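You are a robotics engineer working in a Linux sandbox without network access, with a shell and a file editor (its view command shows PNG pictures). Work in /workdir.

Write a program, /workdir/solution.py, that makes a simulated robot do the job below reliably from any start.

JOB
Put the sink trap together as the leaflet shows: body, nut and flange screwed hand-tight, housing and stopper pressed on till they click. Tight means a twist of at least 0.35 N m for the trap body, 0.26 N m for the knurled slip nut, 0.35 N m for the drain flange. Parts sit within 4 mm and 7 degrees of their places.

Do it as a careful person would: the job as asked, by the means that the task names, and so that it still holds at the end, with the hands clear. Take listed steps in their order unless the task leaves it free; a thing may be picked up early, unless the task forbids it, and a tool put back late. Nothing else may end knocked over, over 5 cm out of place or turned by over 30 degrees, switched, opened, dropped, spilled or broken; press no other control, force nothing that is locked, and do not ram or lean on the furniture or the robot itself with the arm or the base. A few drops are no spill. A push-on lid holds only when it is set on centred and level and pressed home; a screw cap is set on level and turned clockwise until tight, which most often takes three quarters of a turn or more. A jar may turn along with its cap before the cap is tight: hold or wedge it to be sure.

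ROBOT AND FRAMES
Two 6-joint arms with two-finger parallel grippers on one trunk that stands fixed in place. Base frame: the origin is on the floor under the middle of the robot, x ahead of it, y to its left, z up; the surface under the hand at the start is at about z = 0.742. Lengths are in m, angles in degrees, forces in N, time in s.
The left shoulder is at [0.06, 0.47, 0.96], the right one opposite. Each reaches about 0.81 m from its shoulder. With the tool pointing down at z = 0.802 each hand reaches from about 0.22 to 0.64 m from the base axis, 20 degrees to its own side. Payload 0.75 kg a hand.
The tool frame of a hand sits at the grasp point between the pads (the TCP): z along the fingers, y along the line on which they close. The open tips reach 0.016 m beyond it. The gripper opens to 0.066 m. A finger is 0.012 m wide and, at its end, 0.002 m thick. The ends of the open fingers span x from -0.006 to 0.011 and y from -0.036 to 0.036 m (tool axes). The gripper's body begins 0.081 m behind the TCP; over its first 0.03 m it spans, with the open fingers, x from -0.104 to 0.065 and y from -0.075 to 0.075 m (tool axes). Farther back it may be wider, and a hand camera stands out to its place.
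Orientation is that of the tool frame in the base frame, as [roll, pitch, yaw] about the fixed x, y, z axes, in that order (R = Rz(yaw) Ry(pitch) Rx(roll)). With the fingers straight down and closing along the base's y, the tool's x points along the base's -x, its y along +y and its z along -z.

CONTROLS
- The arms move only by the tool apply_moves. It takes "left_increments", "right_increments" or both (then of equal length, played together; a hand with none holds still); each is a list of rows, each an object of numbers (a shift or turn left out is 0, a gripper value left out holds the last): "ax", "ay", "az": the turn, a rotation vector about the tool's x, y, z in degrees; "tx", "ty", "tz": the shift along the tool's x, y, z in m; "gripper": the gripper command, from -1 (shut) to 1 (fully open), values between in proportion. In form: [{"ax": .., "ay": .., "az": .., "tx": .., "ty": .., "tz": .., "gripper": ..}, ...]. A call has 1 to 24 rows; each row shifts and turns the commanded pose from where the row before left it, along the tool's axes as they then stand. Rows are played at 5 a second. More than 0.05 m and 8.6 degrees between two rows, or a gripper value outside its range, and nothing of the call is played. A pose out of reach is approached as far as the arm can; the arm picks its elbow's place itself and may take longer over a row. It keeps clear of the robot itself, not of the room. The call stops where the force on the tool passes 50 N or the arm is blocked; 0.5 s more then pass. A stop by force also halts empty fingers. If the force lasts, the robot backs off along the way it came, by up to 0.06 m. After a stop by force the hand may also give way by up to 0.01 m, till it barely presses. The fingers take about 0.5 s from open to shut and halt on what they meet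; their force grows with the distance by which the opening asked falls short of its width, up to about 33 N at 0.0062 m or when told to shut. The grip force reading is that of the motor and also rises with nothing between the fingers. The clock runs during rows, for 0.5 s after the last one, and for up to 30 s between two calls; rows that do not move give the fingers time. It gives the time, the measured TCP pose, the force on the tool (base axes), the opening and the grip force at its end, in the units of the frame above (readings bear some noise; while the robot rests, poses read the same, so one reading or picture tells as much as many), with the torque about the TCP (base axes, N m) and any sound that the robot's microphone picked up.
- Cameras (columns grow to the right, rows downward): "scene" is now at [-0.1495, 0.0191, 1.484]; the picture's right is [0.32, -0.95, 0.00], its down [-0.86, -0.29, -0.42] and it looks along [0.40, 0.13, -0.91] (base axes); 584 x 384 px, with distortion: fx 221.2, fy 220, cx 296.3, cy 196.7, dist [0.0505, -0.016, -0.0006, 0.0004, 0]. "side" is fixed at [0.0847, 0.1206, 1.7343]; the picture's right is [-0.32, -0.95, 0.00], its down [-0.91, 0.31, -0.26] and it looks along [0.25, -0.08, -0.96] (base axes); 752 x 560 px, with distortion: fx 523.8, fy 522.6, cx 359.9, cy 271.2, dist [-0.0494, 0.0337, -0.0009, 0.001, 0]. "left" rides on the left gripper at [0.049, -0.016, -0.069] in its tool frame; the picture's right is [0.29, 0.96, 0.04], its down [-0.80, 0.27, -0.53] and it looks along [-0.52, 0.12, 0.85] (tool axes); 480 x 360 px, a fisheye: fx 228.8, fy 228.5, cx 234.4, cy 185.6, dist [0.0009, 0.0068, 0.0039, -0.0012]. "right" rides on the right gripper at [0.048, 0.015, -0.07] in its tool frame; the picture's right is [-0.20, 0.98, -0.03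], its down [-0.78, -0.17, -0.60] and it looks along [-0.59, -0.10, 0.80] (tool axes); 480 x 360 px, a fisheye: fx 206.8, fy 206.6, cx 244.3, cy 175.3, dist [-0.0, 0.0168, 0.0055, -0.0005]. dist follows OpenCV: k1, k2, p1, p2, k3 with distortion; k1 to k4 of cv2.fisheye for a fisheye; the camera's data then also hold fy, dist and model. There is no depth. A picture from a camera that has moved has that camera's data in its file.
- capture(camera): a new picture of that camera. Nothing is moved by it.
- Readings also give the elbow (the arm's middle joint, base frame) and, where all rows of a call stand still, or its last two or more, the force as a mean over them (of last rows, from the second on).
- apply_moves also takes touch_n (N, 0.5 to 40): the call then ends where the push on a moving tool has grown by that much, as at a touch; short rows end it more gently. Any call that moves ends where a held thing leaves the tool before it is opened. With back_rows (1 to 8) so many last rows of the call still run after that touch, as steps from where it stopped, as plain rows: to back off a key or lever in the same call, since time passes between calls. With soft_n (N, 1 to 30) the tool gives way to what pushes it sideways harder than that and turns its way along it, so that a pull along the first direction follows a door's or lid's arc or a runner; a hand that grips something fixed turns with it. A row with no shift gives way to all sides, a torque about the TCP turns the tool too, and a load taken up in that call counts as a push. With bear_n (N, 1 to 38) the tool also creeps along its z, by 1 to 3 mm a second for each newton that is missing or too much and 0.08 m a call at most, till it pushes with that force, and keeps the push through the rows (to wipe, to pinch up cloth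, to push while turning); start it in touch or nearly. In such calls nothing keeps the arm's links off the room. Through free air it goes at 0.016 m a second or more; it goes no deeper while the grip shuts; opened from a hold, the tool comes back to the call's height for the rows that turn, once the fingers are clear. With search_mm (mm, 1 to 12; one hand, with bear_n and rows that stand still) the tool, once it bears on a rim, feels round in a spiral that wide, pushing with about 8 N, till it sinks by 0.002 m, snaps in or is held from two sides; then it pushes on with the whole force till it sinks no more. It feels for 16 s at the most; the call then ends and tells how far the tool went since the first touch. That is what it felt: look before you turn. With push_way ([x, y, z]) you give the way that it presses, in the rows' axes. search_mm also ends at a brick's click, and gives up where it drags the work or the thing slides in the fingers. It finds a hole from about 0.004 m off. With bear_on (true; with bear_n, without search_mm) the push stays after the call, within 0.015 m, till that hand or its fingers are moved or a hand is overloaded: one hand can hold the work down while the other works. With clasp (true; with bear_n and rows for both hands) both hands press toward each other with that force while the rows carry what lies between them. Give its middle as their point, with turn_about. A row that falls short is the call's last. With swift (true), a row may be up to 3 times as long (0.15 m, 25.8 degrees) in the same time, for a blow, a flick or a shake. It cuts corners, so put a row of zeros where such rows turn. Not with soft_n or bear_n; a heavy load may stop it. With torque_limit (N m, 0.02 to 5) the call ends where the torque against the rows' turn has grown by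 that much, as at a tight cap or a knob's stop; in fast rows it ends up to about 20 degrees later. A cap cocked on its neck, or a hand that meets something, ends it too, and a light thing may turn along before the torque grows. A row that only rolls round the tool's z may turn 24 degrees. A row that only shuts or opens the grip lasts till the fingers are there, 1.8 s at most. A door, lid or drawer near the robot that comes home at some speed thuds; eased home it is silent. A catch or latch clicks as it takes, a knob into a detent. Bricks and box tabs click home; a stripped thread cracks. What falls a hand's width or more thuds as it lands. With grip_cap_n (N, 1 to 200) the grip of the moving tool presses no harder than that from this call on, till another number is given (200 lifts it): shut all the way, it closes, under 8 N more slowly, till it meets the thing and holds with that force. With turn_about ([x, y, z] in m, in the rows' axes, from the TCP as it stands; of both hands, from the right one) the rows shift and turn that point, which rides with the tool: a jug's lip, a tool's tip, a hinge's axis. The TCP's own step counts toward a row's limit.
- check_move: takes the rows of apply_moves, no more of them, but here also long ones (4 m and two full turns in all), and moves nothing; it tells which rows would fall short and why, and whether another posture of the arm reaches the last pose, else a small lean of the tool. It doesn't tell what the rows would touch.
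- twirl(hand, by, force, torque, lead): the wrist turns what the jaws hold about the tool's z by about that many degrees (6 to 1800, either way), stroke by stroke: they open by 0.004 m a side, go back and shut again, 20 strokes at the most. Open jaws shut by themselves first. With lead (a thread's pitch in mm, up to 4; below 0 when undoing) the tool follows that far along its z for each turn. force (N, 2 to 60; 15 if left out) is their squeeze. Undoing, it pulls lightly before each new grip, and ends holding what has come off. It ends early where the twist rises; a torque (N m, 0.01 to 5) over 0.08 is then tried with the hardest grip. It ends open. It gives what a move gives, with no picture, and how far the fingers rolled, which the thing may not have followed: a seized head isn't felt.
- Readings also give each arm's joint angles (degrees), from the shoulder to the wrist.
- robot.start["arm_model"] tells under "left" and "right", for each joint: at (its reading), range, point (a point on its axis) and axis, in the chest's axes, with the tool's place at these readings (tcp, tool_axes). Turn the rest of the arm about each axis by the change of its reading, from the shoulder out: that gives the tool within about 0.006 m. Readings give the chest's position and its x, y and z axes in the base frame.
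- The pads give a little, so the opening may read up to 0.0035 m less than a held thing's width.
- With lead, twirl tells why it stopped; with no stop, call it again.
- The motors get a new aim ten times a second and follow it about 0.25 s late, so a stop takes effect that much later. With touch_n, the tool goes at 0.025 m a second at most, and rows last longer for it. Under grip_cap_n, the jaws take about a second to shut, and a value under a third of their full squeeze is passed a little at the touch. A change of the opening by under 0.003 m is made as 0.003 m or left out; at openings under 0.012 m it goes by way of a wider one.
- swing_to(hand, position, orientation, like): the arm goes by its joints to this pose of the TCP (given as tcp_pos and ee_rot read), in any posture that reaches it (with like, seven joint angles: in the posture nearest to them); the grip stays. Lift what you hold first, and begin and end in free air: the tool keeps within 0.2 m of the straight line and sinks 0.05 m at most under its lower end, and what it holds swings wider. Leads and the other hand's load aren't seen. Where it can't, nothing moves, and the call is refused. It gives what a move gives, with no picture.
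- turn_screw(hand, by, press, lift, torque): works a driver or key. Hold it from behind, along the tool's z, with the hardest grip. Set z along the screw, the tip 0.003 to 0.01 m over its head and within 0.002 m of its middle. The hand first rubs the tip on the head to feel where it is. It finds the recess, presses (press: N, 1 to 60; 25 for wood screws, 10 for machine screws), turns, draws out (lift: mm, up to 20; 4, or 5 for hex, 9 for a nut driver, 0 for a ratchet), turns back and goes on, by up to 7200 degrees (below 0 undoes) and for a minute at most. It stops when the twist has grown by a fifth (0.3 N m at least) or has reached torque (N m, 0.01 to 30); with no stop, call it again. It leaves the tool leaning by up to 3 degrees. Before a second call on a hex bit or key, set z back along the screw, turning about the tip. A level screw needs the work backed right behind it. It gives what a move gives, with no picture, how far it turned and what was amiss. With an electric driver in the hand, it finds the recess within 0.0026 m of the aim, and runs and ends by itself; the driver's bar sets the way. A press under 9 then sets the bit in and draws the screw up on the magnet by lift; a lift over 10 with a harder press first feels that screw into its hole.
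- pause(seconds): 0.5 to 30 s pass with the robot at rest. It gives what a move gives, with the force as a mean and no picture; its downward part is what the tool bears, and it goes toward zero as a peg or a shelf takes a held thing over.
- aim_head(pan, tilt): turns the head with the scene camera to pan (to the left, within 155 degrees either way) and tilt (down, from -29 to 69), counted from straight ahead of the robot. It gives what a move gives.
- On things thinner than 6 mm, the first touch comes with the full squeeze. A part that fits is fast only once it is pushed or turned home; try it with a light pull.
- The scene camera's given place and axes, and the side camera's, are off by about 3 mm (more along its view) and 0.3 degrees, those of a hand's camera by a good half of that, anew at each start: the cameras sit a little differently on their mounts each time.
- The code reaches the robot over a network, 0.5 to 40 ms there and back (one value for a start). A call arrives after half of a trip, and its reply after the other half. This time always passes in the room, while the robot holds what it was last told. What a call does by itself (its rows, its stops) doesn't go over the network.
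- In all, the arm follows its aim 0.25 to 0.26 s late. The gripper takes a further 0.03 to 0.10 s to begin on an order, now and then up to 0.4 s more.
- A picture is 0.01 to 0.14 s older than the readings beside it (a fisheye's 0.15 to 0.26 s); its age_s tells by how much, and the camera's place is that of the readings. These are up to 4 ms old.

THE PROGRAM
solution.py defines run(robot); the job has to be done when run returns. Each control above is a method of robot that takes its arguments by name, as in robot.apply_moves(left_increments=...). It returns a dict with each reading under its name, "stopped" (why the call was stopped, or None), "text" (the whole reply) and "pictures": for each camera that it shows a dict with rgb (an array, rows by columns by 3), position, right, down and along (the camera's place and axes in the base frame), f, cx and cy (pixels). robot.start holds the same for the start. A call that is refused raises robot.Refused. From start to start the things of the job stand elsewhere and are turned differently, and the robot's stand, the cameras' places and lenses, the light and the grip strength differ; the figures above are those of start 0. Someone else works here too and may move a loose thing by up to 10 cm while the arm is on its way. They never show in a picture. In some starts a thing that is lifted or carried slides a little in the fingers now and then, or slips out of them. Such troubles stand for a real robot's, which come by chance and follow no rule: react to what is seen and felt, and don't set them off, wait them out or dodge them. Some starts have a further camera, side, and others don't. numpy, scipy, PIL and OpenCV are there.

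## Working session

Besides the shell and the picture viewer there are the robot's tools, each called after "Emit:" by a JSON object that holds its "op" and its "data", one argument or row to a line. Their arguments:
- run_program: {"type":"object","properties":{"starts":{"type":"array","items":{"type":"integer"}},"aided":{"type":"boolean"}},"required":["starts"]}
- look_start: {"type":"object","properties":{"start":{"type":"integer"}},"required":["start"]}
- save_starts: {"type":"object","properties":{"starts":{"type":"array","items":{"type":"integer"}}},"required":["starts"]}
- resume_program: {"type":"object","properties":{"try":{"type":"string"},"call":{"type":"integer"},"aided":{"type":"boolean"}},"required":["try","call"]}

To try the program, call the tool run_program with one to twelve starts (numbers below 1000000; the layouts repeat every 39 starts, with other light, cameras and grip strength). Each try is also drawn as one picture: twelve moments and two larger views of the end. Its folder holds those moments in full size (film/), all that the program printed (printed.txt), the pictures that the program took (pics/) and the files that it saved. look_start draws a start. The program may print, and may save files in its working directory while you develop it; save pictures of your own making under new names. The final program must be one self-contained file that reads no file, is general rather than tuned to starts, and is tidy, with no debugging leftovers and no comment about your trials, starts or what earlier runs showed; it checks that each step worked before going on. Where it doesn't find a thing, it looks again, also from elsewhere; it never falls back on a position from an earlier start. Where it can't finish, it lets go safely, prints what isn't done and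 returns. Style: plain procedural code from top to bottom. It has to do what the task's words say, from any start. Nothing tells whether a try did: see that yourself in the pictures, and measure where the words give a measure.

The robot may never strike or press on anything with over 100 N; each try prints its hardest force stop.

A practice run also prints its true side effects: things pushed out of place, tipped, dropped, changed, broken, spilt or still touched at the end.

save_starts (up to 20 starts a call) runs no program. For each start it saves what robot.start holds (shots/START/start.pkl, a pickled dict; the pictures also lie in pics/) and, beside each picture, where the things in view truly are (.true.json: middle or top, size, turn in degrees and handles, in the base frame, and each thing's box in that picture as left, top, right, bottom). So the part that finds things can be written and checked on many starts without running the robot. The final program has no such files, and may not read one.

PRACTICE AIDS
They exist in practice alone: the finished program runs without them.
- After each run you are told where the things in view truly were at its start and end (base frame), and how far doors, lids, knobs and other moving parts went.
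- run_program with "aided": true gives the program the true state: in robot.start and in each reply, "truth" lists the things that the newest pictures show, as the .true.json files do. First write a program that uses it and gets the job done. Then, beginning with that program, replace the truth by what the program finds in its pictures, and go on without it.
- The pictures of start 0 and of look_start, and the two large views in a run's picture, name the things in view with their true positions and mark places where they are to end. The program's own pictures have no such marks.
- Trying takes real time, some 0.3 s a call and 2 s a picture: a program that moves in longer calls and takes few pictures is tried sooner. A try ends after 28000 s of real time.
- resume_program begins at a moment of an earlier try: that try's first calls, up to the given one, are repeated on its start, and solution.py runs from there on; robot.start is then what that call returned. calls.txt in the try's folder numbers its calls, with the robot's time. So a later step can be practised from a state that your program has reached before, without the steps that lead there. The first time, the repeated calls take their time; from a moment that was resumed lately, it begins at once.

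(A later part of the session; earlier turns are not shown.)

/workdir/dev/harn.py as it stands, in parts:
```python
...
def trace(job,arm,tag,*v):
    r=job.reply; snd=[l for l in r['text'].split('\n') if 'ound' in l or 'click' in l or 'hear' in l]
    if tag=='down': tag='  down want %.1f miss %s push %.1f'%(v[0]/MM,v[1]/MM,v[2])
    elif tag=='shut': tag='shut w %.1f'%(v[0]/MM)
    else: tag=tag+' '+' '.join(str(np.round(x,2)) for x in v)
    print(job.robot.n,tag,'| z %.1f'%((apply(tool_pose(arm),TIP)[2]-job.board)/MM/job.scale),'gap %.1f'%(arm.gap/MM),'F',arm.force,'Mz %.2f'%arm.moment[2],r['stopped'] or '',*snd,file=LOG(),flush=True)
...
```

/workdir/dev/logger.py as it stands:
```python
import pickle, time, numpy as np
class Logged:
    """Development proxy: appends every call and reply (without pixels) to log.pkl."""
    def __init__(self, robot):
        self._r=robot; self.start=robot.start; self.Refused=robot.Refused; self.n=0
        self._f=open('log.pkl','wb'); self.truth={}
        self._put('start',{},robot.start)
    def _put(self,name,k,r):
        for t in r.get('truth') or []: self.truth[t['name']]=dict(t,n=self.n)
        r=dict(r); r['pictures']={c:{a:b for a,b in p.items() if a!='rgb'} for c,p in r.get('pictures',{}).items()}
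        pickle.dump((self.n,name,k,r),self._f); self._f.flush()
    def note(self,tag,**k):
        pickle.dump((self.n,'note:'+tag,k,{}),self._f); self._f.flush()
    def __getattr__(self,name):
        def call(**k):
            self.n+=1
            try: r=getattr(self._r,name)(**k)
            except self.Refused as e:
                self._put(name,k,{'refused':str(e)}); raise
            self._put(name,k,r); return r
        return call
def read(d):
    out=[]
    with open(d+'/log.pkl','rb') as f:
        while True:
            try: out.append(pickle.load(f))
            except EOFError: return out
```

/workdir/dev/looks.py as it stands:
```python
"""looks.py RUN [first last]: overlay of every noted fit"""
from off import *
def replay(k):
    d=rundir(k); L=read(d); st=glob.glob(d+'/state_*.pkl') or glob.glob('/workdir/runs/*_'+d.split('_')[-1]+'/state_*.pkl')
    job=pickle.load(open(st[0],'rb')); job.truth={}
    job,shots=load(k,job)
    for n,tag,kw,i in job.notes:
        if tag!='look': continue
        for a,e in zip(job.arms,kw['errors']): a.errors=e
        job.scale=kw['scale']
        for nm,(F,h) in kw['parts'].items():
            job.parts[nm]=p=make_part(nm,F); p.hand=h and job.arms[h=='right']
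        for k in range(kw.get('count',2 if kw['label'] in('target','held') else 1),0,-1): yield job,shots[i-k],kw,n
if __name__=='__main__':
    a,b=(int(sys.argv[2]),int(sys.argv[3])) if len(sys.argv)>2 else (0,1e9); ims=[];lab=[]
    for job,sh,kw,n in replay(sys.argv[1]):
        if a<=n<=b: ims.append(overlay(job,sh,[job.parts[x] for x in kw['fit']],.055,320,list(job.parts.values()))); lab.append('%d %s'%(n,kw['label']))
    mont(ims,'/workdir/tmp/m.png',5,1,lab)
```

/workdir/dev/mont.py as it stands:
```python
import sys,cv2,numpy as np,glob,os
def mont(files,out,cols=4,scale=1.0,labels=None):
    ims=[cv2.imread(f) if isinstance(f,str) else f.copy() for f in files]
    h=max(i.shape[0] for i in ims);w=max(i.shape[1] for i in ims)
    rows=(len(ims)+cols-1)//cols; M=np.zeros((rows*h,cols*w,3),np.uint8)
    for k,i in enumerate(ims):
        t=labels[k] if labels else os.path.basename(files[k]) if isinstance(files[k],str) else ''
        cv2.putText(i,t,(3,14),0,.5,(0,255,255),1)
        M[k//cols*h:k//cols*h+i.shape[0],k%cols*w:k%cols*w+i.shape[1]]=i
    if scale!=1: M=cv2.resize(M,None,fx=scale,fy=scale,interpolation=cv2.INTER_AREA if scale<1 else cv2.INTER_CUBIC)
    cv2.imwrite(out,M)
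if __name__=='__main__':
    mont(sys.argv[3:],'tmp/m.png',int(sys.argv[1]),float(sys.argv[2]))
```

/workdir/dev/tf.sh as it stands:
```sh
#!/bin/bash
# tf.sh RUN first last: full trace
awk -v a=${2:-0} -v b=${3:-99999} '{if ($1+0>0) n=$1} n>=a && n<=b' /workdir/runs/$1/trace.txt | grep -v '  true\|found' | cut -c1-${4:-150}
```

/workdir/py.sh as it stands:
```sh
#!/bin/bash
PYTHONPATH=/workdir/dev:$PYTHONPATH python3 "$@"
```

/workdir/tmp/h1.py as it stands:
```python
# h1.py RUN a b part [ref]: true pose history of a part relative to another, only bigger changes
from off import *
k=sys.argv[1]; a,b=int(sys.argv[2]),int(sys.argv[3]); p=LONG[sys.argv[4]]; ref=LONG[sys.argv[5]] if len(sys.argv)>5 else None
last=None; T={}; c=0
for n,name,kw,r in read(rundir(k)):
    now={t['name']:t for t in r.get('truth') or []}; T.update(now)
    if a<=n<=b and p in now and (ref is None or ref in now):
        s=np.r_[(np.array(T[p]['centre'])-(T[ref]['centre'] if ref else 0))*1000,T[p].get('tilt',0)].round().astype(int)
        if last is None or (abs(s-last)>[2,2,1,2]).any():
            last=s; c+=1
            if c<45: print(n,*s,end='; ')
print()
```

Emit:
{"op": "run_program", "data": {
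  "starts": [25,43,54,55,56,57,58,59],
  "aided": true
}}

```text
start 25: the program ran to its end; ended at 1912 s after 1579 calls; force stops 0; side effects: none; picture: runs/059_start25/film.png
truly, at the start (base frame, m): trap cup middle [0.499, -0.054, 0.765], turned 65.0 degrees; hair strainer middle [0.583, 0.04, 0.767], turned 73.0 degrees; black gasket middle [0.436, 0.28, 0.75], turned 70.0 degrees; inlet pipe middle [0.624, 0.138, 0.776], turned -144.0 degrees; blue slip washer middle [0.425, 0.2, 0.751], turned 94.0 degrees; red basin seal middle [0.425, 0.112, 0.752], turned 103.0 degrees; trap body middle [0.327, -0.006, 0.766], turned -130.0 degrees; knurled slip nut middle [0.33, -0.122, 0.749], turned -105.0 degrees; brass drain housing middle [0.541, -0.323, 0.759], turned -151.0 degrees; drain flange middle [0.482, -0.159, 0.751], turned -58.0 degrees; pop-up stopper middle [0.598, -0.179, 0.754], turned -100.0 degrees; plumbing board middle [0.48, -0.008, 0.742], turned -94.0 degrees; sink trap leaflet middle [0.805, -0.041, 0.868], turned -97.0 degrees
truly, at the end (base frame, m): trap cup middle [0.405, -0.074, 0.765], turned -24.0 degrees; hair strainer middle [0.404, -0.074, 0.775], turned -34.0 degrees; black gasket middle [0.405, -0.075, 0.78], turned 151.0 degrees; inlet pipe middle [0.405, -0.074, 0.839], turned -23.0 degrees; blue slip washer middle [0.405, -0.074, 0.836], turned 67.0 degrees; red basin seal middle [0.405, -0.074, 0.895], turned -17.0 degrees; trap body middle [0.413, -0.079, 0.807], turned -120.0 degrees; knurled slip nut middle [0.405, -0.074, 0.835], turned -136.0 degrees; brass drain housing middle [0.405, -0.074, 0.879], turned -118.0 degrees; drain flange middle [0.405, -0.074, 0.895], turned 23.0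 degrees; pop-up stopper middle [0.405, -0.074, 0.902], turned -81.0 degrees; coral towel middle [0.627, -0.555, 0.757], its own corners [[0.595, -0.439, 0.741], [0.549, -0.544, 0.742], [0.52, -0.661, 0.743], [0.625, -0.461, 0.778]], 29% lying open
off [-2.50  0.95  0.74] worst 4.0 scale 0.937 checkpoint 88
cup done at 158 s checkpoint 128
strainer done at 245 s checkpoint 196
gasket done at 371 s checkpoint 291
body done at 668 s checkpoint 541
pipe done at 760 s checkpoint 614
washer done at 920 s checkpoint 742
nut done at 1253 s checkpoint 1025
housing done at 1337 s checkpoint 1100
seal done at 1439 s checkpoint 1172
flange done at 1705 s checkpoint 1396
stopper done at 1896 s checkpoint 1571
The trap is put together.

start 43: the program ran to its end; ended at 2148 s after 1715 calls; force stops 0; side effects: none; picture: runs/059_start43/film.png
truly, at the start (base frame, m): trap cup middle [0.493, 0.057, 0.764], turned -67.0 degrees; hair strainer middle [0.443, 0.203, 0.766], turned -42.0 degrees; black gasket middle [0.35, 0.351, 0.75], turned 95.0 degrees; inlet pipe middle [0.418, 0.161, 0.775], turned 152.0 degrees; blue slip washer middle [0.36, 0.272, 0.751], turned -87.0 degrees; red basin seal middle [0.37, 0.187, 0.751], turned 110.0 degrees; trap body middle [0.595, 0.066, 0.766], turned -165.0 degrees; knurled slip nut middle [0.327, 0.041, 0.749], turned -107.0 degrees; brass drain housing middle [0.426, -0.012, 0.758], turned -40.0 degrees; drain flange middle [0.321, -0.075, 0.75], turned -47.0 degrees; pop-up stopper middle [0.459, -0.225, 0.753], turned 34.0 degrees; plumbing board middle [0.449, 0.083, 0.741], turned -83.0 degrees
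truly, at the end (base frame, m): trap cup middle [0.417, -0.115, 0.764], turned 33.0 degrees; hair strainer middle [0.417, -0.114, 0.773], turned -144.0 degrees; black gasket middle [0.418, -0.115, 0.779], turned 72.0 degrees; inlet pipe middle [0.417, -0.115, 0.837], turned -52.0 degrees; blue slip washer middle [0.417, -0.115, 0.835], turned 87.0 degrees; red basin seal middle [0.417, -0.115, 0.892], turned 54.0 degrees; trap body middle [0.408, -0.112, 0.806], turned 70.0 degrees; knurled slip nut middle [0.417, -0.115, 0.833], turned 50.0 degrees; brass drain housing middle [0.417, -0.115, 0.877], turned 16.0 degrees; drain flange middle [0.417, -0.115, 0.892], turned 169.0 degrees; pop-up stopper middle [0.417, -0.115, 0.9], turned -73.0 degrees; coral towel middle [0.697, -0.427, 0.756], its own corners [[0.644, -0.319, 0.74], [0.617, -0.431, 0.741], [0.611, -0.552, 0.742], [0.677, -0.335, 0.777]], 29% lying open
off [ 2.55  2.91 -0.70] worst 2.6 scale 0.928 checkpoint 88
cup done at 156 s checkpoint 129
strainer done at 262 s checkpoint 219
gasket done at 385 s checkpoint 307
body done at 710 s checkpoint 572
pipe done at 808 s checkpoint 648
washer done at 944 s checkpoint 752
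nut done at 1281 s checkpoint 1051
housing done at 1387 s checkpoint 1135
seal: the left arm was stopped: stopped in row 19 (left hand): the held thing left the tool; the commanded pose is now the measured one
   at call 1163
seal done at 1607 s checkpoint 1296
flange: the flange isn't screwed home
   at call 1527
flange done at 2052 s checkpoint 1633
stopper done at 2132 s checkpoint 1707
The trap is put together.

start 54: the program ran to its end; ended at 1995 s after 1681 calls; force stops 0; side effects: none; picture: runs/059_start54/film.png
truly, at the start (base frame, m): trap cup middle [0.439, 0.06, 0.781], turned 40.0 degrees; hair strainer middle [0.5, 0.092, 0.783], turned -117.0 degrees; black gasket middle [0.374, 0.274, 0.762], turned -86.0 degrees; inlet pipe middle [0.311, 0.137, 0.793], turned -28.0 degrees; blue slip washer middle [0.371, 0.197, 0.764], turned 97.0 degrees; red basin seal middle [0.367, 0.112, 0.764], turned 88.0 degrees; trap body middle [0.527, -0.007, 0.783], turned -160.0 degrees; knurled slip nut middle [0.556, -0.195, 0.763], turned -154.0 degrees; brass drain housing middle [0.37, -0.099, 0.774], turned 128.0 degrees; drain flange middle [0.344, -0.192, 0.764], turned -88.0 degrees; pop-up stopper middle [0.255, -0.226, 0.766], turned -92.0 degrees; plumbing board middle [0.428, -0.009, 0.754], turned -92.0 degrees; sink trap leaflet middle [0.761, 0.058, 0.88], turned -98.0 degrees
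truly, at the end (base frame, m): trap cup middle [0.347, 0.027, 0.781], turned -77.0 degrees; hair strainer middle [0.347, 0.027, 0.791], turned -135.0 degrees; black gasket middle [0.347, 0.028, 0.797], turned -111.0 degrees; inlet pipe middle [0.346, 0.027, 0.865], turned -23.0 degrees; blue slip washer middle [0.346, 0.027, 0.862], turned 130.0 degrees; red basin seal middle [0.346, 0.027, 0.929], turned 92.0 degrees; trap body middle [0.343, 0.038, 0.829], turned 19.0 degrees; knurled slip nut middle [0.347, 0.028, 0.86], turned 50.0 degrees; brass drain housing middle [0.346, 0.027, 0.911], turned 92.0 degrees; drain flange middle [0.346, 0.027, 0.929], turned -32.0 degrees; pop-up stopper middle [0.346, 0.027, 0.938], turned -129.0 degrees; coral towel middle [0.594, -0.551, 0.769], its own corners [[0.558, -0.436, 0.753], [0.515, -0.543, 0.754], [0.491, -0.661, 0.755], [0.589, -0.457, 0.79]], 29% lying open
off [ 5.85 -2.17  0.42] worst 2.7 scale 1.075 checkpoint 88
cup done at 160 s checkpoint 130
strainer done at 215 s checkpoint 185
gasket done at 303 s checkpoint 266
body done at 627 s checkpoint 529
pipe done at 689 s checkpoint 586
washer done at 780 s checkpoint 664
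nut done at 1178 s checkpoint 1006
housing done at 1280 s checkpoint 1088
seal done at 1389 s checkpoint 1191
flange done at 1742 s checkpoint 1498
stopper done at 1980 s checkpoint 1672
The trap is put together.

start 55: the program ran to its end; ended at 1957 s after 1639 calls; force stops 0; side effects: none; picture: runs/059_start55/film.png
truly, at the start (base frame, m): trap cup middle [0.511, 0.063, 0.769], turned -79.0 degrees; hair strainer middle [0.283, 0.273, 0.771], turned 46.0 degrees; black gasket middle [0.352, 0.353, 0.75], turned 120.0 degrees; inlet pipe middle [0.517, 0.138, 0.781], turned 147.0 degrees; blue slip washer middle [0.351, 0.264, 0.752], turned -108.0 degrees; red basin seal middle [0.373, 0.198, 0.752], turned 110.0 degrees; trap body middle [0.298, 0.051, 0.771], turned 100.0 degrees; knurled slip nut middle [0.308, -0.013, 0.751], turned 20.0 degrees; brass drain housing middle [0.501, -0.159, 0.762], turned -29.0 degrees; drain flange middle [0.405, 0.0, 0.752], turned -109.0 degrees; pop-up stopper middle [0.527, -0.026, 0.756], turned -135.0 degrees; plumbing board middle [0.436, 0.075, 0.742], turned -86.0 degrees; sink trap leaflet middle [0.741, 0.191, 0.868], turned -94.0 degrees
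truly, at the end (base frame, m): trap cup middle [0.398, 0.094, 0.769], turned -86.0 degrees; hair strainer middle [0.399, 0.093, 0.78], turned 18.0 degrees; black gasket middle [0.398, 0.095, 0.786], turned 119.0 degrees; inlet pipe middle [0.398, 0.094, 0.854], turned 100.0 degrees; blue slip washer middle [0.398, 0.094, 0.851], turned -140.0 degrees; red basin seal middle [0.398, 0.095, 0.919], turned 103.0 degrees; trap body middle [0.408, 0.091, 0.818], turned -106.0 degrees; knurled slip nut middle [0.398, 0.094, 0.849], turned 110.0 degrees; brass drain housing middle [0.398, 0.094, 0.9], turned -77.0 degrees; drain flange middle [0.398, 0.094, 0.919], turned -7.0 degrees; pop-up stopper middle [0.398, 0.094, 0.927], turned -149.0 degrees; coral towel middle [0.661, -0.445, 0.757], its own corners [[0.613, -0.335, 0.741], [0.582, -0.446, 0.742], [0.571, -0.566, 0.743], [0.646, -0.352, 0.778]], 29% lying open
off [ 3.77  1.38  0.70] worst 3.1 scale 1.081 checkpoint 88
cup: the cup doesn't show where it was
   at call 92
cup done at 273 s checkpoint 180
strainer done at 328 s checkpoint 235
gasket done at 411 s checkpoint 310
body done at 720 s checkpoint 580
pipe done at 779 s checkpoint 639
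washer done at 866 s checkpoint 715
nut done at 1206 s checkpoint 1019
housing done at 1304 s checkpoint 1098
seal done at 1383 s checkpoint 1165
flange done at 1753 s checkpoint 1501
stopper: the stopper doesn't show where it was
   at call 1553
stopper done at 1944 s checkpoint 1631
The trap is put together.

start 56: the program ran to its end; ended at 1825 s after 1547 calls; force stops 0; side effects: none; picture: runs/059_start56/film.png
truly, at the start (base frame, m): trap cup middle [0.343, 0.1, 0.764], turned 19.0 degrees; hair strainer middle [0.5, 0.225, 0.766], turned 108.0 degrees; black gasket middle [0.339, 0.404, 0.747], turned -85.0 degrees; inlet pipe middle [0.435, 0.264, 0.776], turned -44.0 degrees; blue slip washer middle [0.349, 0.324, 0.749], turned -97.0 degrees; red basin seal middle [0.352, 0.242, 0.749], turned -87.0 degrees; trap body middle [0.568, 0.065, 0.766], turned -17.0 degrees; knurled slip nut middle [0.321, -0.007, 0.747], turned 76.0 degrees; brass drain housing middle [0.469, -0.055, 0.758], turned 59.0 degrees; drain flange middle [0.409, 0.015, 0.749], turned 85.0 degrees; pop-up stopper middle [0.395, -0.204, 0.752], turned -178.0 degrees; plumbing board middle [0.431, 0.129, 0.739], turned -85.0 degrees; sink trap leaflet middle [0.741, 0.124, 0.864], turned -91.0 degrees
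truly, at the end (base frame, m): trap cup middle [0.371, 0.117, 0.764], turned -54.0 degrees; hair strainer middle [0.371, 0.119, 0.775], turned -10.0 degrees; black gasket middle [0.372, 0.118, 0.78], turned 178.0 degrees; inlet pipe middle [0.371, 0.117, 0.844], turned 71.0 degrees; blue slip washer middle [0.372, 0.118, 0.842], turned 46.0 degrees; red basin seal middle [0.371, 0.116, 0.906], turned -101.0 degrees; trap body middle [0.364, 0.124, 0.81], turned 47.0 degrees; knurled slip nut middle [0.371, 0.117, 0.84], turned -172.0 degrees; brass drain housing middle [0.371, 0.117, 0.889], turned 46.0 degrees; drain flange middle [0.371, 0.117, 0.906], turned 69.0 degrees; pop-up stopper middle [0.371, 0.117, 0.914], turned -19.0 degrees; coral towel middle [0.663, -0.388, 0.753], its own corners [[0.613, -0.279, 0.738], [0.583, -0.389, 0.738], [0.573, -0.51, 0.739], [0.646, -0.295, 0.774]], 29% lying open
off [ 5.36  4.31  0.19] worst 5.4 scale 1.025 checkpoint 88
cup done at 155 s checkpoint 129
strainer done at 211 s checkpoint 185
gasket done at 314 s checkpoint 278
body done at 641 s checkpoint 551
pipe done at 700 s checkpoint 608
washer done at 782 s checkpoint 683
nut done at 1116 s checkpoint 976
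housing: the left arm was stopped: stopped in row 9 (left hand): the held thing left the tool; the commanded pose is now the measured one
   at call 1004
housing done at 1335 s checkpoint 1135
seal done at 1410 s checkpoint 1201
flange done at 1705 s checkpoint 1457
stopper done at 1811 s checkpoint 1539
The trap is put together.

start 57: the program ran to its end; ended at 2051 s after 1670 calls; force stops 0; side effects: none; picture: runs/059_start57/film.png
truly, at the start (base frame, m): trap cup middle [0.405, 0.005, 0.78], turned -162.0 degrees; hair strainer middle [0.571, 0.205, 0.782], turned -160.0 degrees; black gasket middle [0.377, 0.288, 0.765], turned -101.0 degrees; inlet pipe middle [0.341, -0.011, 0.791], turned -126.0 degrees; blue slip washer middle [0.371, 0.207, 0.766], turned 83.0 degrees; red basin seal middle [0.366, 0.125, 0.767], turned -85.0 degrees; trap body middle [0.552, -0.031, 0.782], turned -83.0 degrees; knurled slip nut middle [0.468, -0.104, 0.764], turned 121.0 degrees; brass drain housing middle [0.429, -0.172, 0.774], turned 0.0 degrees; drain flange middle [0.303, -0.115, 0.765], turned -10.0 degrees; pop-up stopper middle [0.457, -0.324, 0.768], turned -129.0 degrees; plumbing board middle [0.432, 0.002, 0.756], turned -92.0 degrees; sink trap leaflet middle [0.742, -0.075, 0.882], turned -86.0 degrees
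truly, at the end (base frame, m): trap cup middle [0.382, -0.082, 0.78], turned 106.0 degrees; hair strainer middle [0.381, -0.08, 0.789], turned 21.0 degrees; black gasket middle [0.382, -0.081, 0.794], turned -61.0 degrees; inlet pipe middle [0.382, -0.082, 0.854], turned 136.0 degrees; blue slip washer middle [0.382, -0.082, 0.852], turned -99.0 degrees; red basin seal middle [0.383, -0.082, 0.911], turned -80.0 degrees; trap body middle [0.384, -0.091, 0.822], turned -166.0 degrees; knurled slip nut middle [0.382, -0.082, 0.85], turned -32.0 degrees; brass drain housing middle [0.382, -0.082, 0.895], turned -35.0 degrees; drain flange middle [0.382, -0.082, 0.911], turned 36.0 degrees; pop-up stopper middle [0.382, -0.082, 0.918], turned -104.0 degrees; coral towel middle [0.597, -0.54, 0.771], its own corners [[0.562, -0.426, 0.755], [0.518, -0.532, 0.756], [0.493, -0.65, 0.757], [0.592, -0.446, 0.792]], 29% lying open
off [-0.38 -1.91 -3.04] worst 3.0 scale 0.952 checkpoint 88
cup done at 161 s checkpoint 131
strainer done at 239 s checkpoint 192
gasket done at 350 s checkpoint 270
body: the cup doesn't show where it was
   at call 485
body done at 797 s checkpoint 608
pipe done at 873 s checkpoint 681
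washer done at 989 s checkpoint 766
nut: the cup doesn't show where it was
   at call 1018
nut done at 1463 s checkpoint 1151
housing done at 1545 s checkpoint 1228
seal done at 1627 s checkpoint 1297
flange done at 1915 s checkpoint 1553
stopper done at 2035 s checkpoint 1662
The trap is put together.

start 58: the program ran to its end; ended at 1746 s after 1112 calls; force stops 0; side effects: none; picture: runs/059_start58/film.png
truly, at the start (base frame, m): trap cup middle [0.532, 0.097, 0.774], turned 62.0 degrees; hair strainer middle [0.508, 0.293, 0.776], turned -22.0 degrees; black gasket middle [0.41, 0.316, 0.757], turned -84.0 degrees; inlet pipe middle [0.385, 0.055, 0.785], turned -159.0 degrees; blue slip washer middle [0.405, 0.231, 0.759], turned -97.0 degrees; red basin seal middle [0.409, 0.146, 0.759], turned 81.0 degrees; trap body middle [0.332, -0.042, 0.776], turned 69.0 degrees; knurled slip nut middle [0.321, -0.163, 0.757], turned 102.0 degrees; brass drain housing middle [0.553, -0.192, 0.767], turned -169.0 degrees; drain flange middle [0.445, -0.169, 0.758], turned -106.0 degrees; pop-up stopper middle [0.446, -0.253, 0.761], turned -4.0 degrees; plumbing board middle [0.472, 0.029, 0.749], turned -91.0 degrees
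truly, at the end (base frame, m): trap cup middle [0.405, -0.088, 0.774], turned 88.0 degrees; hair strainer middle [0.406, -0.089, 0.784], turned 77.0 degrees; black gasket middle [0.405, -0.087, 0.789], turned 121.0 degrees; inlet pipe middle [0.405, -0.088, 0.852], turned -169.0 degrees; blue slip washer middle [0.415, -0.185, 0.763], turned 126.0 degrees; red basin seal middle [0.409, 0.146, 0.759], turned 81.0 degrees; trap body middle [0.406, -0.098, 0.819], turned -176.0 degrees; knurled slip nut middle [0.321, -0.163, 0.757], turned 102.0 degrees; brass drain housing middle [0.553, -0.192, 0.767], turned -169.0 degrees; drain flange middle [0.445, -0.169, 0.758], turned -106.0 degrees; pop-up stopper middle [0.446, -0.253, 0.761], turned -4.0 degrees; coral towel middle [0.649, -0.512, 0.763], its own corners [[0.61, -0.398, 0.748], [0.57, -0.505, 0.748], [0.548, -0.624, 0.749], [0.641, -0.418, 0.784]], 29% lying open
off [ 4.50  0.51  4.49] worst 2.7 scale 1.002 checkpoint 88
cup done at 160 s checkpoint 129
strainer done at 235 s checkpoint 187
gasket done at 369 s checkpoint 287
body done at 680 s checkpoint 550
pipe done at 746 s checkpoint 609
washer: the left arm was stopped: stopped in row 6 (left hand): the held thing left the tool; the commanded pose is now the measured one
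   at call 646
washer: the fingers didn't shut on the washer
   at call 747
washer: the fingers didn't shut on the washer
   at call 846
washer: the fingers didn't shut on the washer
   at call 944
washer: the fingers didn't shut on the washer
   at call 1005
washer: the fingers didn't shut on the washer
   at call 1104
Not done: washer, nut, housing, seal, flange, stopper.

start 59: the program ran to its end; ended at 1829 s after 1547 calls; force stops 0; side effects: none; picture: runs/059_start59/film.png
truly, at the start (base frame, m): trap cup middle [0.474, 0.015, 0.774], turned 4.0 degrees; hair strainer middle [0.573, 0.197, 0.777], turned 64.0 degrees; black gasket middle [0.379, 0.315, 0.757], turned -100.0 degrees; inlet pipe middle [0.439, 0.127, 0.786], turned -85.0 degrees; blue slip washer middle [0.374, 0.229, 0.758], turned 71.0 degrees; red basin seal middle [0.377, 0.147, 0.759], turned 69.0 degrees; trap body middle [0.551, -0.013, 0.777], turned -5.0 degrees; knurled slip nut middle [0.521, -0.287, 0.757], turned 144.0 degrees; brass drain housing middle [0.438, -0.19, 0.768], turned -139.0 degrees; drain flange middle [0.495, -0.083, 0.759], turned 86.0 degrees; pop-up stopper middle [0.318, -0.041, 0.762], turned -115.0 degrees; plumbing board middle [0.422, 0.018, 0.749], turned -95.0 degrees; sink trap leaflet middle [0.723, -0.024, 0.875], turned -93.0 degrees
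truly, at the end (base frame, m): trap cup middle [0.347, 0.049, 0.774], turned -104.0 degrees; hair strainer middle [0.346, 0.05, 0.785], turned -48.0 degrees; black gasket middle [0.347, 0.048, 0.79], turned 160.0 degrees; inlet pipe middle [0.347, 0.049, 0.855], turned -49.0 degrees; blue slip washer middle [0.347, 0.049, 0.853], turned 22.0 degrees; red basin seal middle [0.347, 0.05, 0.917], turned 88.0 degrees; trap body middle [0.356, 0.054, 0.821], turned -61.0 degrees; knurled slip nut middle [0.347, 0.049, 0.851], turned 86.0 degrees; brass drain housing middle [0.347, 0.049, 0.899], turned 6.0 degrees; drain flange middle [0.347, 0.049, 0.917], turned 105.0 degrees; pop-up stopper middle [0.347, 0.049, 0.925], turned -172.0 degrees; coral towel middle [0.566, -0.53, 0.764], its own corners [[0.535, -0.414, 0.748], [0.487, -0.518, 0.748], [0.458, -0.636, 0.749], [0.565, -0.436, 0.785]], 29% lying open
off [ 4.32  2.27  5.10] worst 5.0 scale 1.031 checkpoint 88
cup done at 162 s checkpoint 133
strainer done at 218 s checkpoint 189
gasket done at 316 s checkpoint 281
body done at 629 s checkpoint 541
pipe done at 693 s checkpoint 598
washer done at 778 s checkpoint 678
nut done at 1140 s checkpoint 992
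housing done at 1247 s checkpoint 1079
seal done at 1323 s checkpoint 1145
flange: the flange doesn't show where it was
   at call 1151
flange done at 1716 s checkpoint 1461
stopper done at 1816 s checkpoint 1539
The trap is put together.
```

```bash
cd /workdir; ./py.sh tmp/h1.py 59_58 609 1112 washer; dev/tf.sh 059_start58 690 748 170 | awk 'NR<8 || NR>40' ; grep "shut w" runs/059_start58/trace.txt | tail -6 | cut -c1-120; grep 'found washer\|take washer' runs/059_start58/trace.txt | cut -c1-100 | head -20;  ./py.sh dev/looks.py 59_58 650 1112
```

```text
609 405 231 759 0; 640 405 229 759 3; 641 405 228 785 3; 643 428 59 881 25; 644 430 -109 916 19; 646 412 -181 763 137; 1104 415 -185 763 137; 
692 shows on trap 0.46 [ 1.35 -1.45 95.40] | z 196.9 gap 65.8 F [ 4.40  3.20  0.11] Mz 0.04 
729 shows on trap 0.47 [ 0.02 -1.98 95.25] | z 199.3 gap 65.8 F [ 4.42  3.40  0.24] Mz 0.02 
729 ===== take washer right 0.0 309.28 47.76 9.26 | z 199.3 gap 65.8 F [ 4.42  3.40  0.24] Mz 0.02 
734 fit washer x1  score 0.35 moved [ 0.51 -1.12 -0.34] tilt [ 0.00  0.00] z 7.9 | err [-0.02  0.46 -3.79] ttilt 137 yaw 132.0
737   down want 2.0 miss [  0.55   0.22  10.85] push 0.0 | z 26.8 gap 16.8 F [ 0.40  1.30  1.90] Mz -0.03 
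738   down want 2.0 miss [ 0.22 -0.02  8.38] push 0.0 | z 24.3 gap 16.8 F [ 0.70  1.40  1.10] Mz 0.00 
739   down want 2.0 miss [ 0.14 -0.25  6.59] push 0.1 | z 22.5 gap 16.8 F [ 0.20  0.40  1.40] Mz -0.03 
640 shut w 2.8 | z 10.5 gap 2.1 F [-2.89  2.79  1.80] Mz -0.01 
747 shut w 2.8 | z 8.9 gap 0.0 F [ 0.66  0.23  1.47] Mz 0.00 
846 shut w 2.8 | z 8.9 gap 0.0 F [ 0.35  0.40  1.15] Mz -0.05 
944 shut w 2.8 | z 10.0 gap 0.0 F [-0.10 -0.20  1.53] Mz 0.01 
1005 shut w 2.8 | z 6.0 gap 0.0 F [ 0.58  1.05  1.33] Mz -0.02 
1104 shut w 2.8 | z 5.9 gap 0.0 F [ 0.44  0.37  1.38] Mz 0.05 
  found washer 0.97 [ 410.98  231.51    7.66] tilt 0
  found washer 0.58 [ 415.54  146.48   11.09] tilt 0
  found washer 0.56 [ 515.25  290.24   12.05] tilt 11
  found washer 0.46 [ 423.35  313.60    6.00] tilt 0
  found washer 0.00 [ 322.82 -161.46   16.29] tilt 0
609 ===== take washer left 30.0 100.82 -58.0 2.02 | z 317.2 gap 65.8 F [ 0.20  0.20 -2.40] Mz 0.03 
  found washer 0.00 [ 380.29 -131.51  162.25] tilt 20
  found washer 0.35 [ 611.98 -423.10   -3.75] tilt 6
  found washer 0.25 [ 336.00 -282.43   -5.57] tilt 0
  found washer 0.24 [373.51 -99.29  -2.58] tilt 0
  found washer 0.23 [ 596.59 -292.74   -6.10] tilt 0
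  found washer 0.00 [ 187.00   32.00    7.50] tilt 0
  found washer 0.35 [ 611.98 -423.10   -3.75] tilt 6
  found washer 0.24 [ 336.03 -282.52   -5.29] tilt 0
  found washer 0.24 [373.49 -99.34  -2.39] tilt 0
  found washer 0.23 [ 596.59 -292.74   -6.10] tilt 0
  found washer 0.23 [352.90 349.85  -8.05] tilt 0
  found washer 0.00 [ 381.99 -133.56  156.27] tilt 19
  found washer 0.44 [ 416.49 -179.23    9.93] tilt 0
  found washer 0.25 [616.23 342.25  -6.42] tilt 0
```

View /workdir/tmp/m.png

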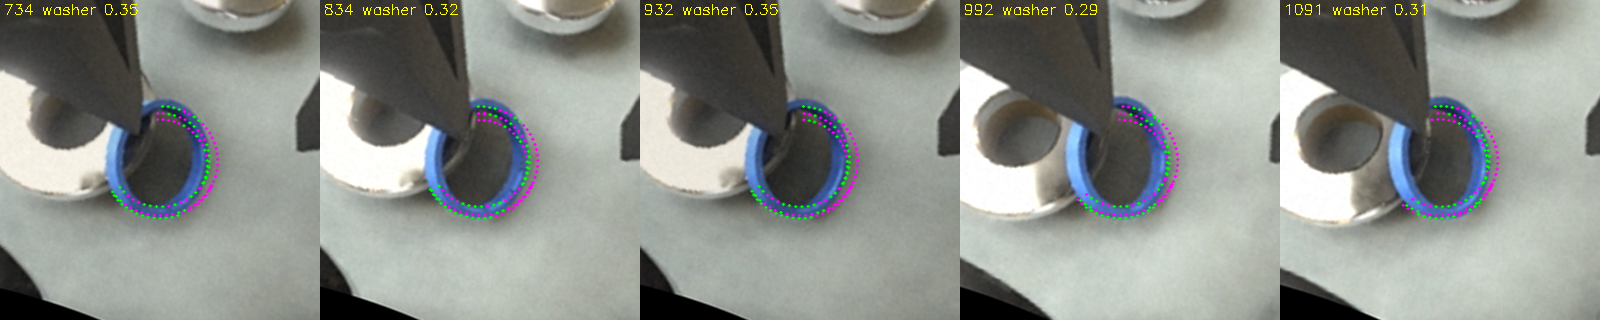

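```bash
cd /workdir && cat dev/off.py | head -40; cat tmp/z1.py | head -30; grep 'found washer' runs/059_start58/trace.txt | awk '$3>0.36' | cut -c1-70; for p in gasket washer seal; do echo $p; grep -h "found $p" runs/05[6-9]_*/trace.txt | awk '$3>0.36{printf "%.1f\n",$3}' | sort | uniq -c | tr '\n' ';'; echo; done
```

```text
"""Offline helpers: load a run's log and pictures as the program had them."""
import sys,glob,pickle,json,time
sys.path.insert(0,'/workdir/dev')
from harn import *
from logger import read
from mont import mont
np.set_printoptions(precision=2,suppress=True,linewidth=220,sign=' ',floatmode='fixed')
def rundir(k):
    if isinstance(k,str) and "_" in k: return "/workdir/runs/%03d_start%s"%(int(k.split("_")[0]),k.split("_")[1])
    return glob.glob(f'/workdir/runs/{int(k):03d}_*')[0]
def load(k,job=None,limit=10**9):
    d=rundir(k); L=read(d); s=L[0][3]
    files=sorted((f for f in glob.glob(d+'/pics/*.png') if '/000_' not in f),key=lambda f:int(f.split('/')[-1].split('_')[0]))
    ncap=sum(x[1]=='capture' for x in L); files=files[len(files)-ncap:]
    if job is None: job=Record(arms=[make_arm(s,h) for h in('left','right')],truth={})
    shots=[];i=0; job.notes=[]; job.heard=''
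    for n,name,kw,r in L:
        if name.startswith('note:'): job.notes.append((n,name[5:],kw,len(shots)))
        for t in r.get('truth') or []: job.truth.setdefault(t['name'],t)
        if 'left_tcp_pos' in r: take_readings(job,r)
        if name=='capture':
            c=kw['camera']; f=files[i]; i+=1; assert f.endswith(c+'.png')
            if c not in('left','right'): continue
            if len(shots)>=limit: break
            r['pictures'][c]['rgb']=cv2.imread(f)[...,::-1]
            job.robot=Record(capture=lambda camera:r)
            sh=snap(job,job.arms[c=='right']); sh.n=n; sh.file=f; sh.truth={t['name']:t for t in r.get('truth') or []}; shots.append(sh)
    return job,shots
def crop(shot,c,half=.04,px=400,up=UP):
    """Pinhole view centred on point c; returns the picture and a projector."""
    C=camera_pose(shot); e=C[:3,3]; z=unit(c-e); x=unit(np.cross(z,up)); y=np.cross(z,x); d=length(c-e)
    g=(np.arange(px)-(px-1)/2)*2*half/px; a,b=np.meshgrid(g,g)
    uv=project(shot,c+a[...,None]*x+b[...,None]*y).astype('f4')
    im=cv2.remap(np.ascontiguousarray(shot.rgb[...,::-1]),uv,None,cv2.INTER_CUBIC)
    def pr(P):
        v=P-e; return np.stack([v@x,v@y],-1)/(v@z)[...,None]*d*px/2/half+(px-1)/2
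    return im,pr
def loadcal(k):
    job,shots=load(k,limit=28); e,reads,r=pickle.load(open(f'/workdir/tmp/cal_{k}.pkl','rb'))
    for a,x in zip(job.arms,e): a.errors=x
from off import *
import harn, lib
lib.trace_fit=lambda *a:None
def groups(k):
    d=rundir(k); job=pickle.load(open(glob.glob(d+'/state_*.pkl')[0],'rb')); job.truth={}
    job,shots=load(k,job); done=set()
    for n,tag,kw,i in job.notes:
        if tag!='look' or (n,kw['fit'][0]) in done: continue
        done.add((n,kw['fit'][0]))
        for a,e in zip(job.arms,kw['errors']): a.errors=e
        job.scale=kw['scale']
        for nm,(F,h) in kw['parts'].items():
            job.parts[nm]=p=make_part(nm,F); p.hand=h and job.arms[h=='right']
        yield job,shots[i-kw['count']:i],[job.parts[x] for x in kw['fit']],float(kw['label'].split()[1]),n
        for s in shots[i-kw['count']:i]: s.smooth=None; s.maps={}; s.clear=None
if __name__=='__main__':
  for k in sys.argv[1:]:
    one,two=[],[]; last=None
    for job,shots,parts,sc,n in groups(k):
        if parts[0].hand: continue
        key=(parts[0].name,shots[0].arm.name,len(shots),abs(shots[0].reads[shots[0].arm.name][5]-shots[-1].reads[shots[0].arm.name][5])>2)
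        if key==last: continue
        last=key; z=parts[0].frame[2,3]
        s=refit(job,shots,parts,wide=5*MM,high=6*MM)
        (one if len(shots)==1 else two).append('%s%s %+.1f(%.0f>%.0f)'%(parts[0].name[:3],shots[0].arm.name[0].upper()+'v'*int(key[3]),(parts[0].frame[2,3]-z)/MM,sc*100,s*100))
    print(k,'TAKE',' '.join(one)); print('   TRAP',' '.join(two),flush=True)
  found washer 0.97 [ 410.98  231.51    7.66] tilt 0
  found washer 0.58 [ 415.54  146.48   11.09] tilt 0
  found washer 0.56 [ 515.25  290.24   12.05] tilt 11
  found washer 0.46 [ 423.35  313.60    6.00] tilt 0
  found washer 0.44 [ 416.49 -179.23    9.93] tilt 0
  found washer 0.41 [ 415.98 -178.92    8.28] tilt 0
  found washer 0.38 [ 418.13 -179.03   10.09] tilt 13
  found washer 0.43 [ 415.82 -178.79    8.81] tilt 0
  found washer 0.43 [ 415.81 -178.77    8.39] tilt 0
  found washer 0.43 [ 415.81 -178.77    8.41] tilt 0
  found washer 0.37 [ 609.94 -421.36   -2.99] tilt 0
  found washer 0.38 [ 417.01 -179.17   10.93] tilt 12
  found washer 0.43 [ 415.57 -178.60    7.75] tilt 0
  found washer 0.43 [ 415.59 -178.56    7.60] tilt 0
  found washer 0.37 [ 610.79 -420.77   -4.92] tilt 0
  found washer 0.43 [ 415.58 -178.56    7.53] tilt 0
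  found washer 0.37 [ 610.79 -420.77   -4.92] tilt 0
  found washer 0.39 [ 415.44 -178.59   10.55] tilt 0
  found washer 0.38 [ 415.37 -178.27    9.18] tilt 0
  found washer 0.37 [ 612.17 -422.66   -4.32] tilt 8
  found washer 0.39 [ 415.36 -178.39    9.66] tilt 0
  found washer 0.37 [ 612.17 -422.66   -4.32] tilt 8
  found washer 0.38 [ 416.88 -179.64   11.53] tilt 0
  found washer 0.45 [ 416.06 -179.02    8.55] tilt 0
  found washer 0.45 [ 416.08 -179.02    8.51] tilt 0
  found washer 0.38 [ 612.69 -422.66   -6.86] tilt 10
  found washer 0.45 [ 416.08 -179.02    8.51] tilt 0
  found washer 0.38 [ 612.72 -422.68   -7.08] tilt 10
gasket
     16 0.4;      5 0.5;     19 0.6;      8 0.7;     11 0.8;     10 0.9;      1 1.1;
washer
     44 0.4;     35 0.5;      9 0.6;     15 0.7;     18 0.8;      8 0.9;      1 1.0;
seal
     10 0.4;      8 0.5;     17 0.6;      3 0.7;      1 0.8;     16 0.9;     22 1.0;     19 1.1;
```

```bash
cd /workdir && dev/tf.sh 059_start57 478 486 170 | grep -v ' down '; dev/tf.sh 059_start57 1010 1019 170 | grep -v ' down '; dev/tf.sh 059_start43 1350 1640 150 | grep -v ' down \| bear \|reached\| shut ' | awk '/ turn /{l=$0; next} {if(l)print l; l=""; print}' | grep -v 'x2\|x3' | cut -c1-170;  ./py.sh dev/looks.py 59_57 480 486
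```

```text
485 TROUBLE the cup doesn't show where it was ['add_part', 'screw', 'tighten_in_air', 'hold', 'check_trap']
1018 TROUBLE the cup doesn't show where it was ['add_part', 'screw', 'tighten_in_air', 'hold', 'check_trap']
1369 fit flange x1  score 0.38 moved [-0.01 -0.13  0.85] tilt [-0.00  0.00] z 159.0 | err [ 1.32 -1.09  2.28] ttilt 0 yaw 62.0
1391 turn 310.97 155.01 0.69 -0.02 [ 417.36 -113.91] | z 168.3 gap 51.1 F [ 0.60 -0.50  3.40] Mz 0.02 
1400 fit flange x1  score 0.37 moved [-0.02 -0.04 -0.12] tilt [-0.00  0.00] z 157.1 | err [ 0.58 -0.79  1.54] ttilt 0 yaw 112.0
1421 turn 621.76 155.02 0.5 -0.03 [ 418.35 -112.89] | z 168.3 gap 52.5 F [-2.30 -1.60  4.50] Mz 0.01 
1430 fit flange x1  score 0.40 moved [-0.04 -0.09  0.05] tilt [-0.00  0.00] z 155.5 | err [ 0.85 -1.70  1.99] ttilt 0 yaw 162.0
1478 turn 936.76 158.31 0.91 -0.08 [ 420.26 -111.07] | z 168.8 gap 51.4 F [-1.70 -0.40 -4.10] Mz 0.07 
1487 fit flange x1  score 0.38 moved [ 0.28 -0.10  1.44] tilt [-0.00  0.00] z 155.4 | err [ 1.28 -0.75  0.96] ttilt 0 yaw -151.0
1513 turn 983.26 -113.25 4.07 -0.48 [ 421.48 -114.20] | z 166.6 gap 51.1 F [ 0.40 -0.10  1.20] Mz 0.57 
1522 fit flange x1  score 0.35 moved [ 0.07 -0.06 -0.28] tilt [-0.00  0.00] z 154.8 | err [ 1.44 -0.94  2.40] ttilt 1 yaw 170.0
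1527 TROUBLE the flange isn't screwed home ['add_part', 'screw']
1572 shows on trap 0.51 [ -0.23   0.22 142.38] | z 201.5 gap 65.9 F [ 4.58  2.79  0.03] Mz -0.04 
1581 fit housing x1  score 0.40 moved [-1.63  2.40  0.18] tilt [ 0.00 -0.00] z 124.6 | err [-0.31  0.60 -1.28] ttilt 0 yaw 15.0
1601 fit flange x1  score 0.42 moved [ 0.67  0.10 -1.26] tilt [-0.00 -0.00] z 153.4 | err [ 1.40 -0.84  2.03] ttilt 0 yaw 170.0
1619 turn 989.76 -153.7 4.81 -0.67 [ 419.83 -114.30] | z 165.4 gap 52.5 F [-0.30 -1.40  1.80] Mz 0.77 
1628 fit flange x1  score 0.40 moved [ 0.08  0.05 -0.29] tilt [-0.00  0.00] z 153.0 | err [ 1.35 -0.92  1.67] ttilt 0 yaw 168.0
1633 ===== take stopper right 10.0 151.41 44.68 0.67 | z 212.2 gap 65.9 F [ 3.01  3.21 -0.38] Mz 0.01 
1636 fit stopper x1  score 0.43 moved [-1.35 -0.71 -0.36] tilt [ 0.00 -0.00] z -2.5 | err [ 0.47 -1.28 -2.19] ttilt 0 yaw 34.0Traceback (most recent call last):
  File "/workdir/dev/looks.py", line 18, in <module>
    mont(ims,'/workdir/tmp/m.png',5,1,lab)
    ~~~~^^^^^^^^^^^^^^^^^^^^^^^^^^^^^^^^^^
  File "/workdir/dev/mont.py", line 4, in mont
    h=max(i.shape[0] for i in ims);w=max(i.shape[1] for i in ims)
ValueError: max() iterable argument is empty
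```

View /workdir/tmp/m.png

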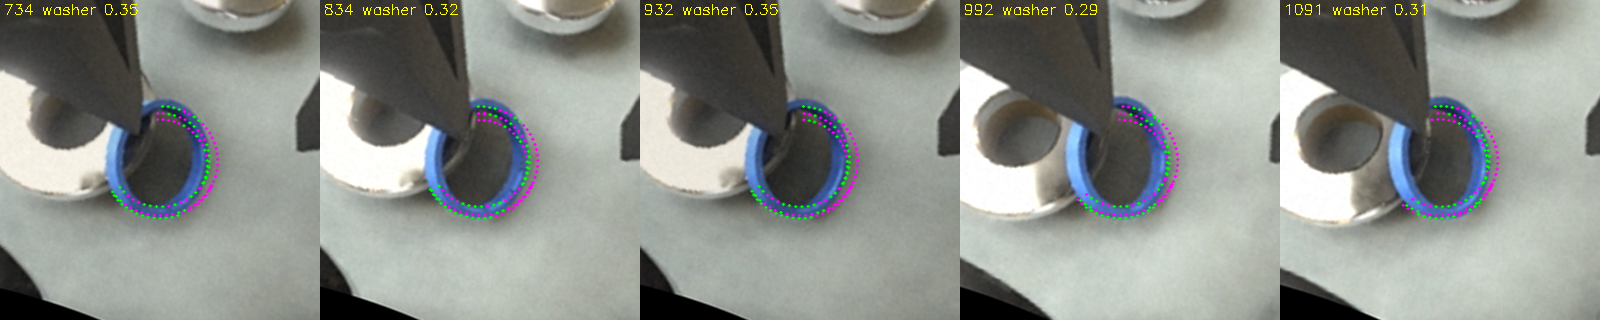

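```bash
cd /workdir && for r in "455 485" "990 1018"; do dev/tf.sh 059_start57 $r 170 | grep  ' fit '; done; grep -h 'fit cup' runs/059_start57/trace.txt | tail -4 | cut -c1-150; ./py.sh dev/looks.py 59_57 455 486
```

```text
473 fit body x2  score 0.43 moved [ 0.27  0.59  1.81] tilt [ 0.62  0.44] z 179.7 | err [-0.68  0.83  1.45] ttilt 1 yaw -147.0
473 fit cup x1  score 0.23 moved [ 1.45 -1.50  0.05] tilt [-0.00  0.00] z 137.5 | err [ 1.18 -0.73  1.31] ttilt 1 yaw 119.0
1007 fit body x2  score 0.43 moved [-0.94  0.72  0.91] tilt [ 0.61  0.92] z 112.0 | err [-1.22  0.49  0.97] ttilt 1 yaw -163.0
1007 fit cup x1  score 0.24 moved [-0.18 -1.08  0.04] tilt [ 0.00  0.00] z 70.0 | err [-1.52  0.28  1.04] ttilt 1 yaw 106.0
473 fit cup x1  score 0.23 moved [ 1.45 -1.50  0.05] tilt [-0.00  0.00] z 137.5 | err [ 1.18 -0.73  1.31] ttilt 1 yaw 119.0
568 fit cup x1  score 0.29 moved [-0.89  0.47  0.09] tilt [-0.00  0.00] z 134.6 | err [-0.78  0.57  1.54] ttilt 0 yaw 119.0
1007 fit cup x1  score 0.24 moved [-0.18 -1.08  0.04] tilt [ 0.00  0.00] z 70.0 | err [-1.52  0.28  1.04] ttilt 1 yaw 106.0
1104 fit cup x1  score 0.26 moved [ 0.28 -2.22 -0.00] tilt [-0.00  0.00] z 68.7 | err [-0.98 -1.64  1.84] ttilt 1 yaw 106.0
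```

View /workdir/tmp/m.png

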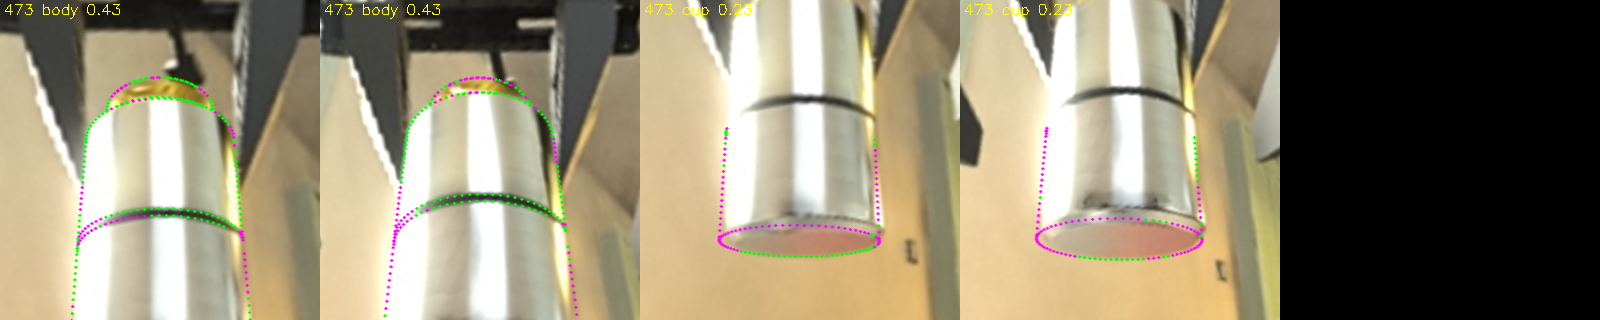

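```bash
cd /workdir && cat > tmp/sc.py <<'E'
import glob,re,collections,numpy as np
S=collections.defaultdict(list)
for f in sorted(glob.glob('/workdir/runs/05[6-9]_*/trace.txt')+glob.glob('/workdir/runs/06*/trace.txt')):
    G=collections.OrderedDict()
    for l in open(f):
        m=re.match(r'(\d+) fit (\w+) x(\d) (held)? score (\S+) .* z (\S+)',l)
        if m: G.setdefault((int(m[1]),bool(m[4])),[]).append((m[2],int(m[3]),float(m[5]),float(m[6])))
    for (n,held),v in G.items():
        if held: S[v[0][0],'held'].append((max(x[2] for x in v),f[15:-10],n))
        elif len(v)==1: S[v[0][0],'take'].append((v[0][2],f[15:-10],n))
        else:
            if v[-1][0] in('washer','seal'): S[v[-1][0],'ring'].append((v[-1][2],f[15:-10],n)); v=v[:-1]
            S[v[-1][0],'air' if v[-1][0]=='cup' and v[-1][3]>30 else 'trap'].append((v[-1][2],f[15:-10],n))
for k in sorted(S,key=lambda k:k[::-1]):
    v=sorted(S[k]); print(*k,len(v),'med %.2f'%np.median([x[0] for x in v]),*['%.2f@%s:%d'%(a,b.replace('start',''),c) for a,b,c in v[:3] if a<0.31])
E
./py.sh tmp/sc.py
```

```text
cup air 51 med 0.42 0.23@59_57:473 0.24@59_57:1007 0.26@59_57:1104
body held 77 med 0.44
cup held 50 med 0.51
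flange held 75 med 0.54
gasket held 79 med 0.64
housing held 74 med 0.52 0.29@58_43:2105
nut held 76 med 0.54 0.30@59_43:779
pipe held 80 med 0.45 0.29@59_54:554
seal held 74 med 0.55
stopper held 94 med 0.43 0.30@57_17:1481
strainer held 76 med 0.52
washer held 75 med 0.54 0.30@59_43:674
seal ring 48 med 0.61
washer ring 53 med 0.51
body take 28 med 0.43
cup take 28 med 0.52 0.02@57_17:92 0.02@59_55:92 0.05@58_53:93
flange take 26 med 0.52 0.02@59_59:1151
gasket take 27 med 0.59 0.08@58_43:1011
housing take 27 med 0.51 0.05@58_25:1231
nut take 26 med 0.55 0.07@57_20:698 0.07@58_43:1721
pipe take 25 med 0.44
seal take 25 med 0.57
stopper take 27 med 0.43
strainer take 25 med 0.56
washer take 30 med 0.57 0.29@59_58:992
body trap 175 med 0.40 0.30@58_23:390 0.30@58_23:455
cup trap 158 med 0.50
flange trap 161 med 0.46
housing trap 145 med 0.50
nut trap 144 med 0.45 0.28@58_23:763
pipe trap 152 med 0.42
stopper trap 25 med 0.38 0.23@59_55:1553 0.25@59_55:1604 0.26@59_54:1639
strainer trap 25 med 0.51
```

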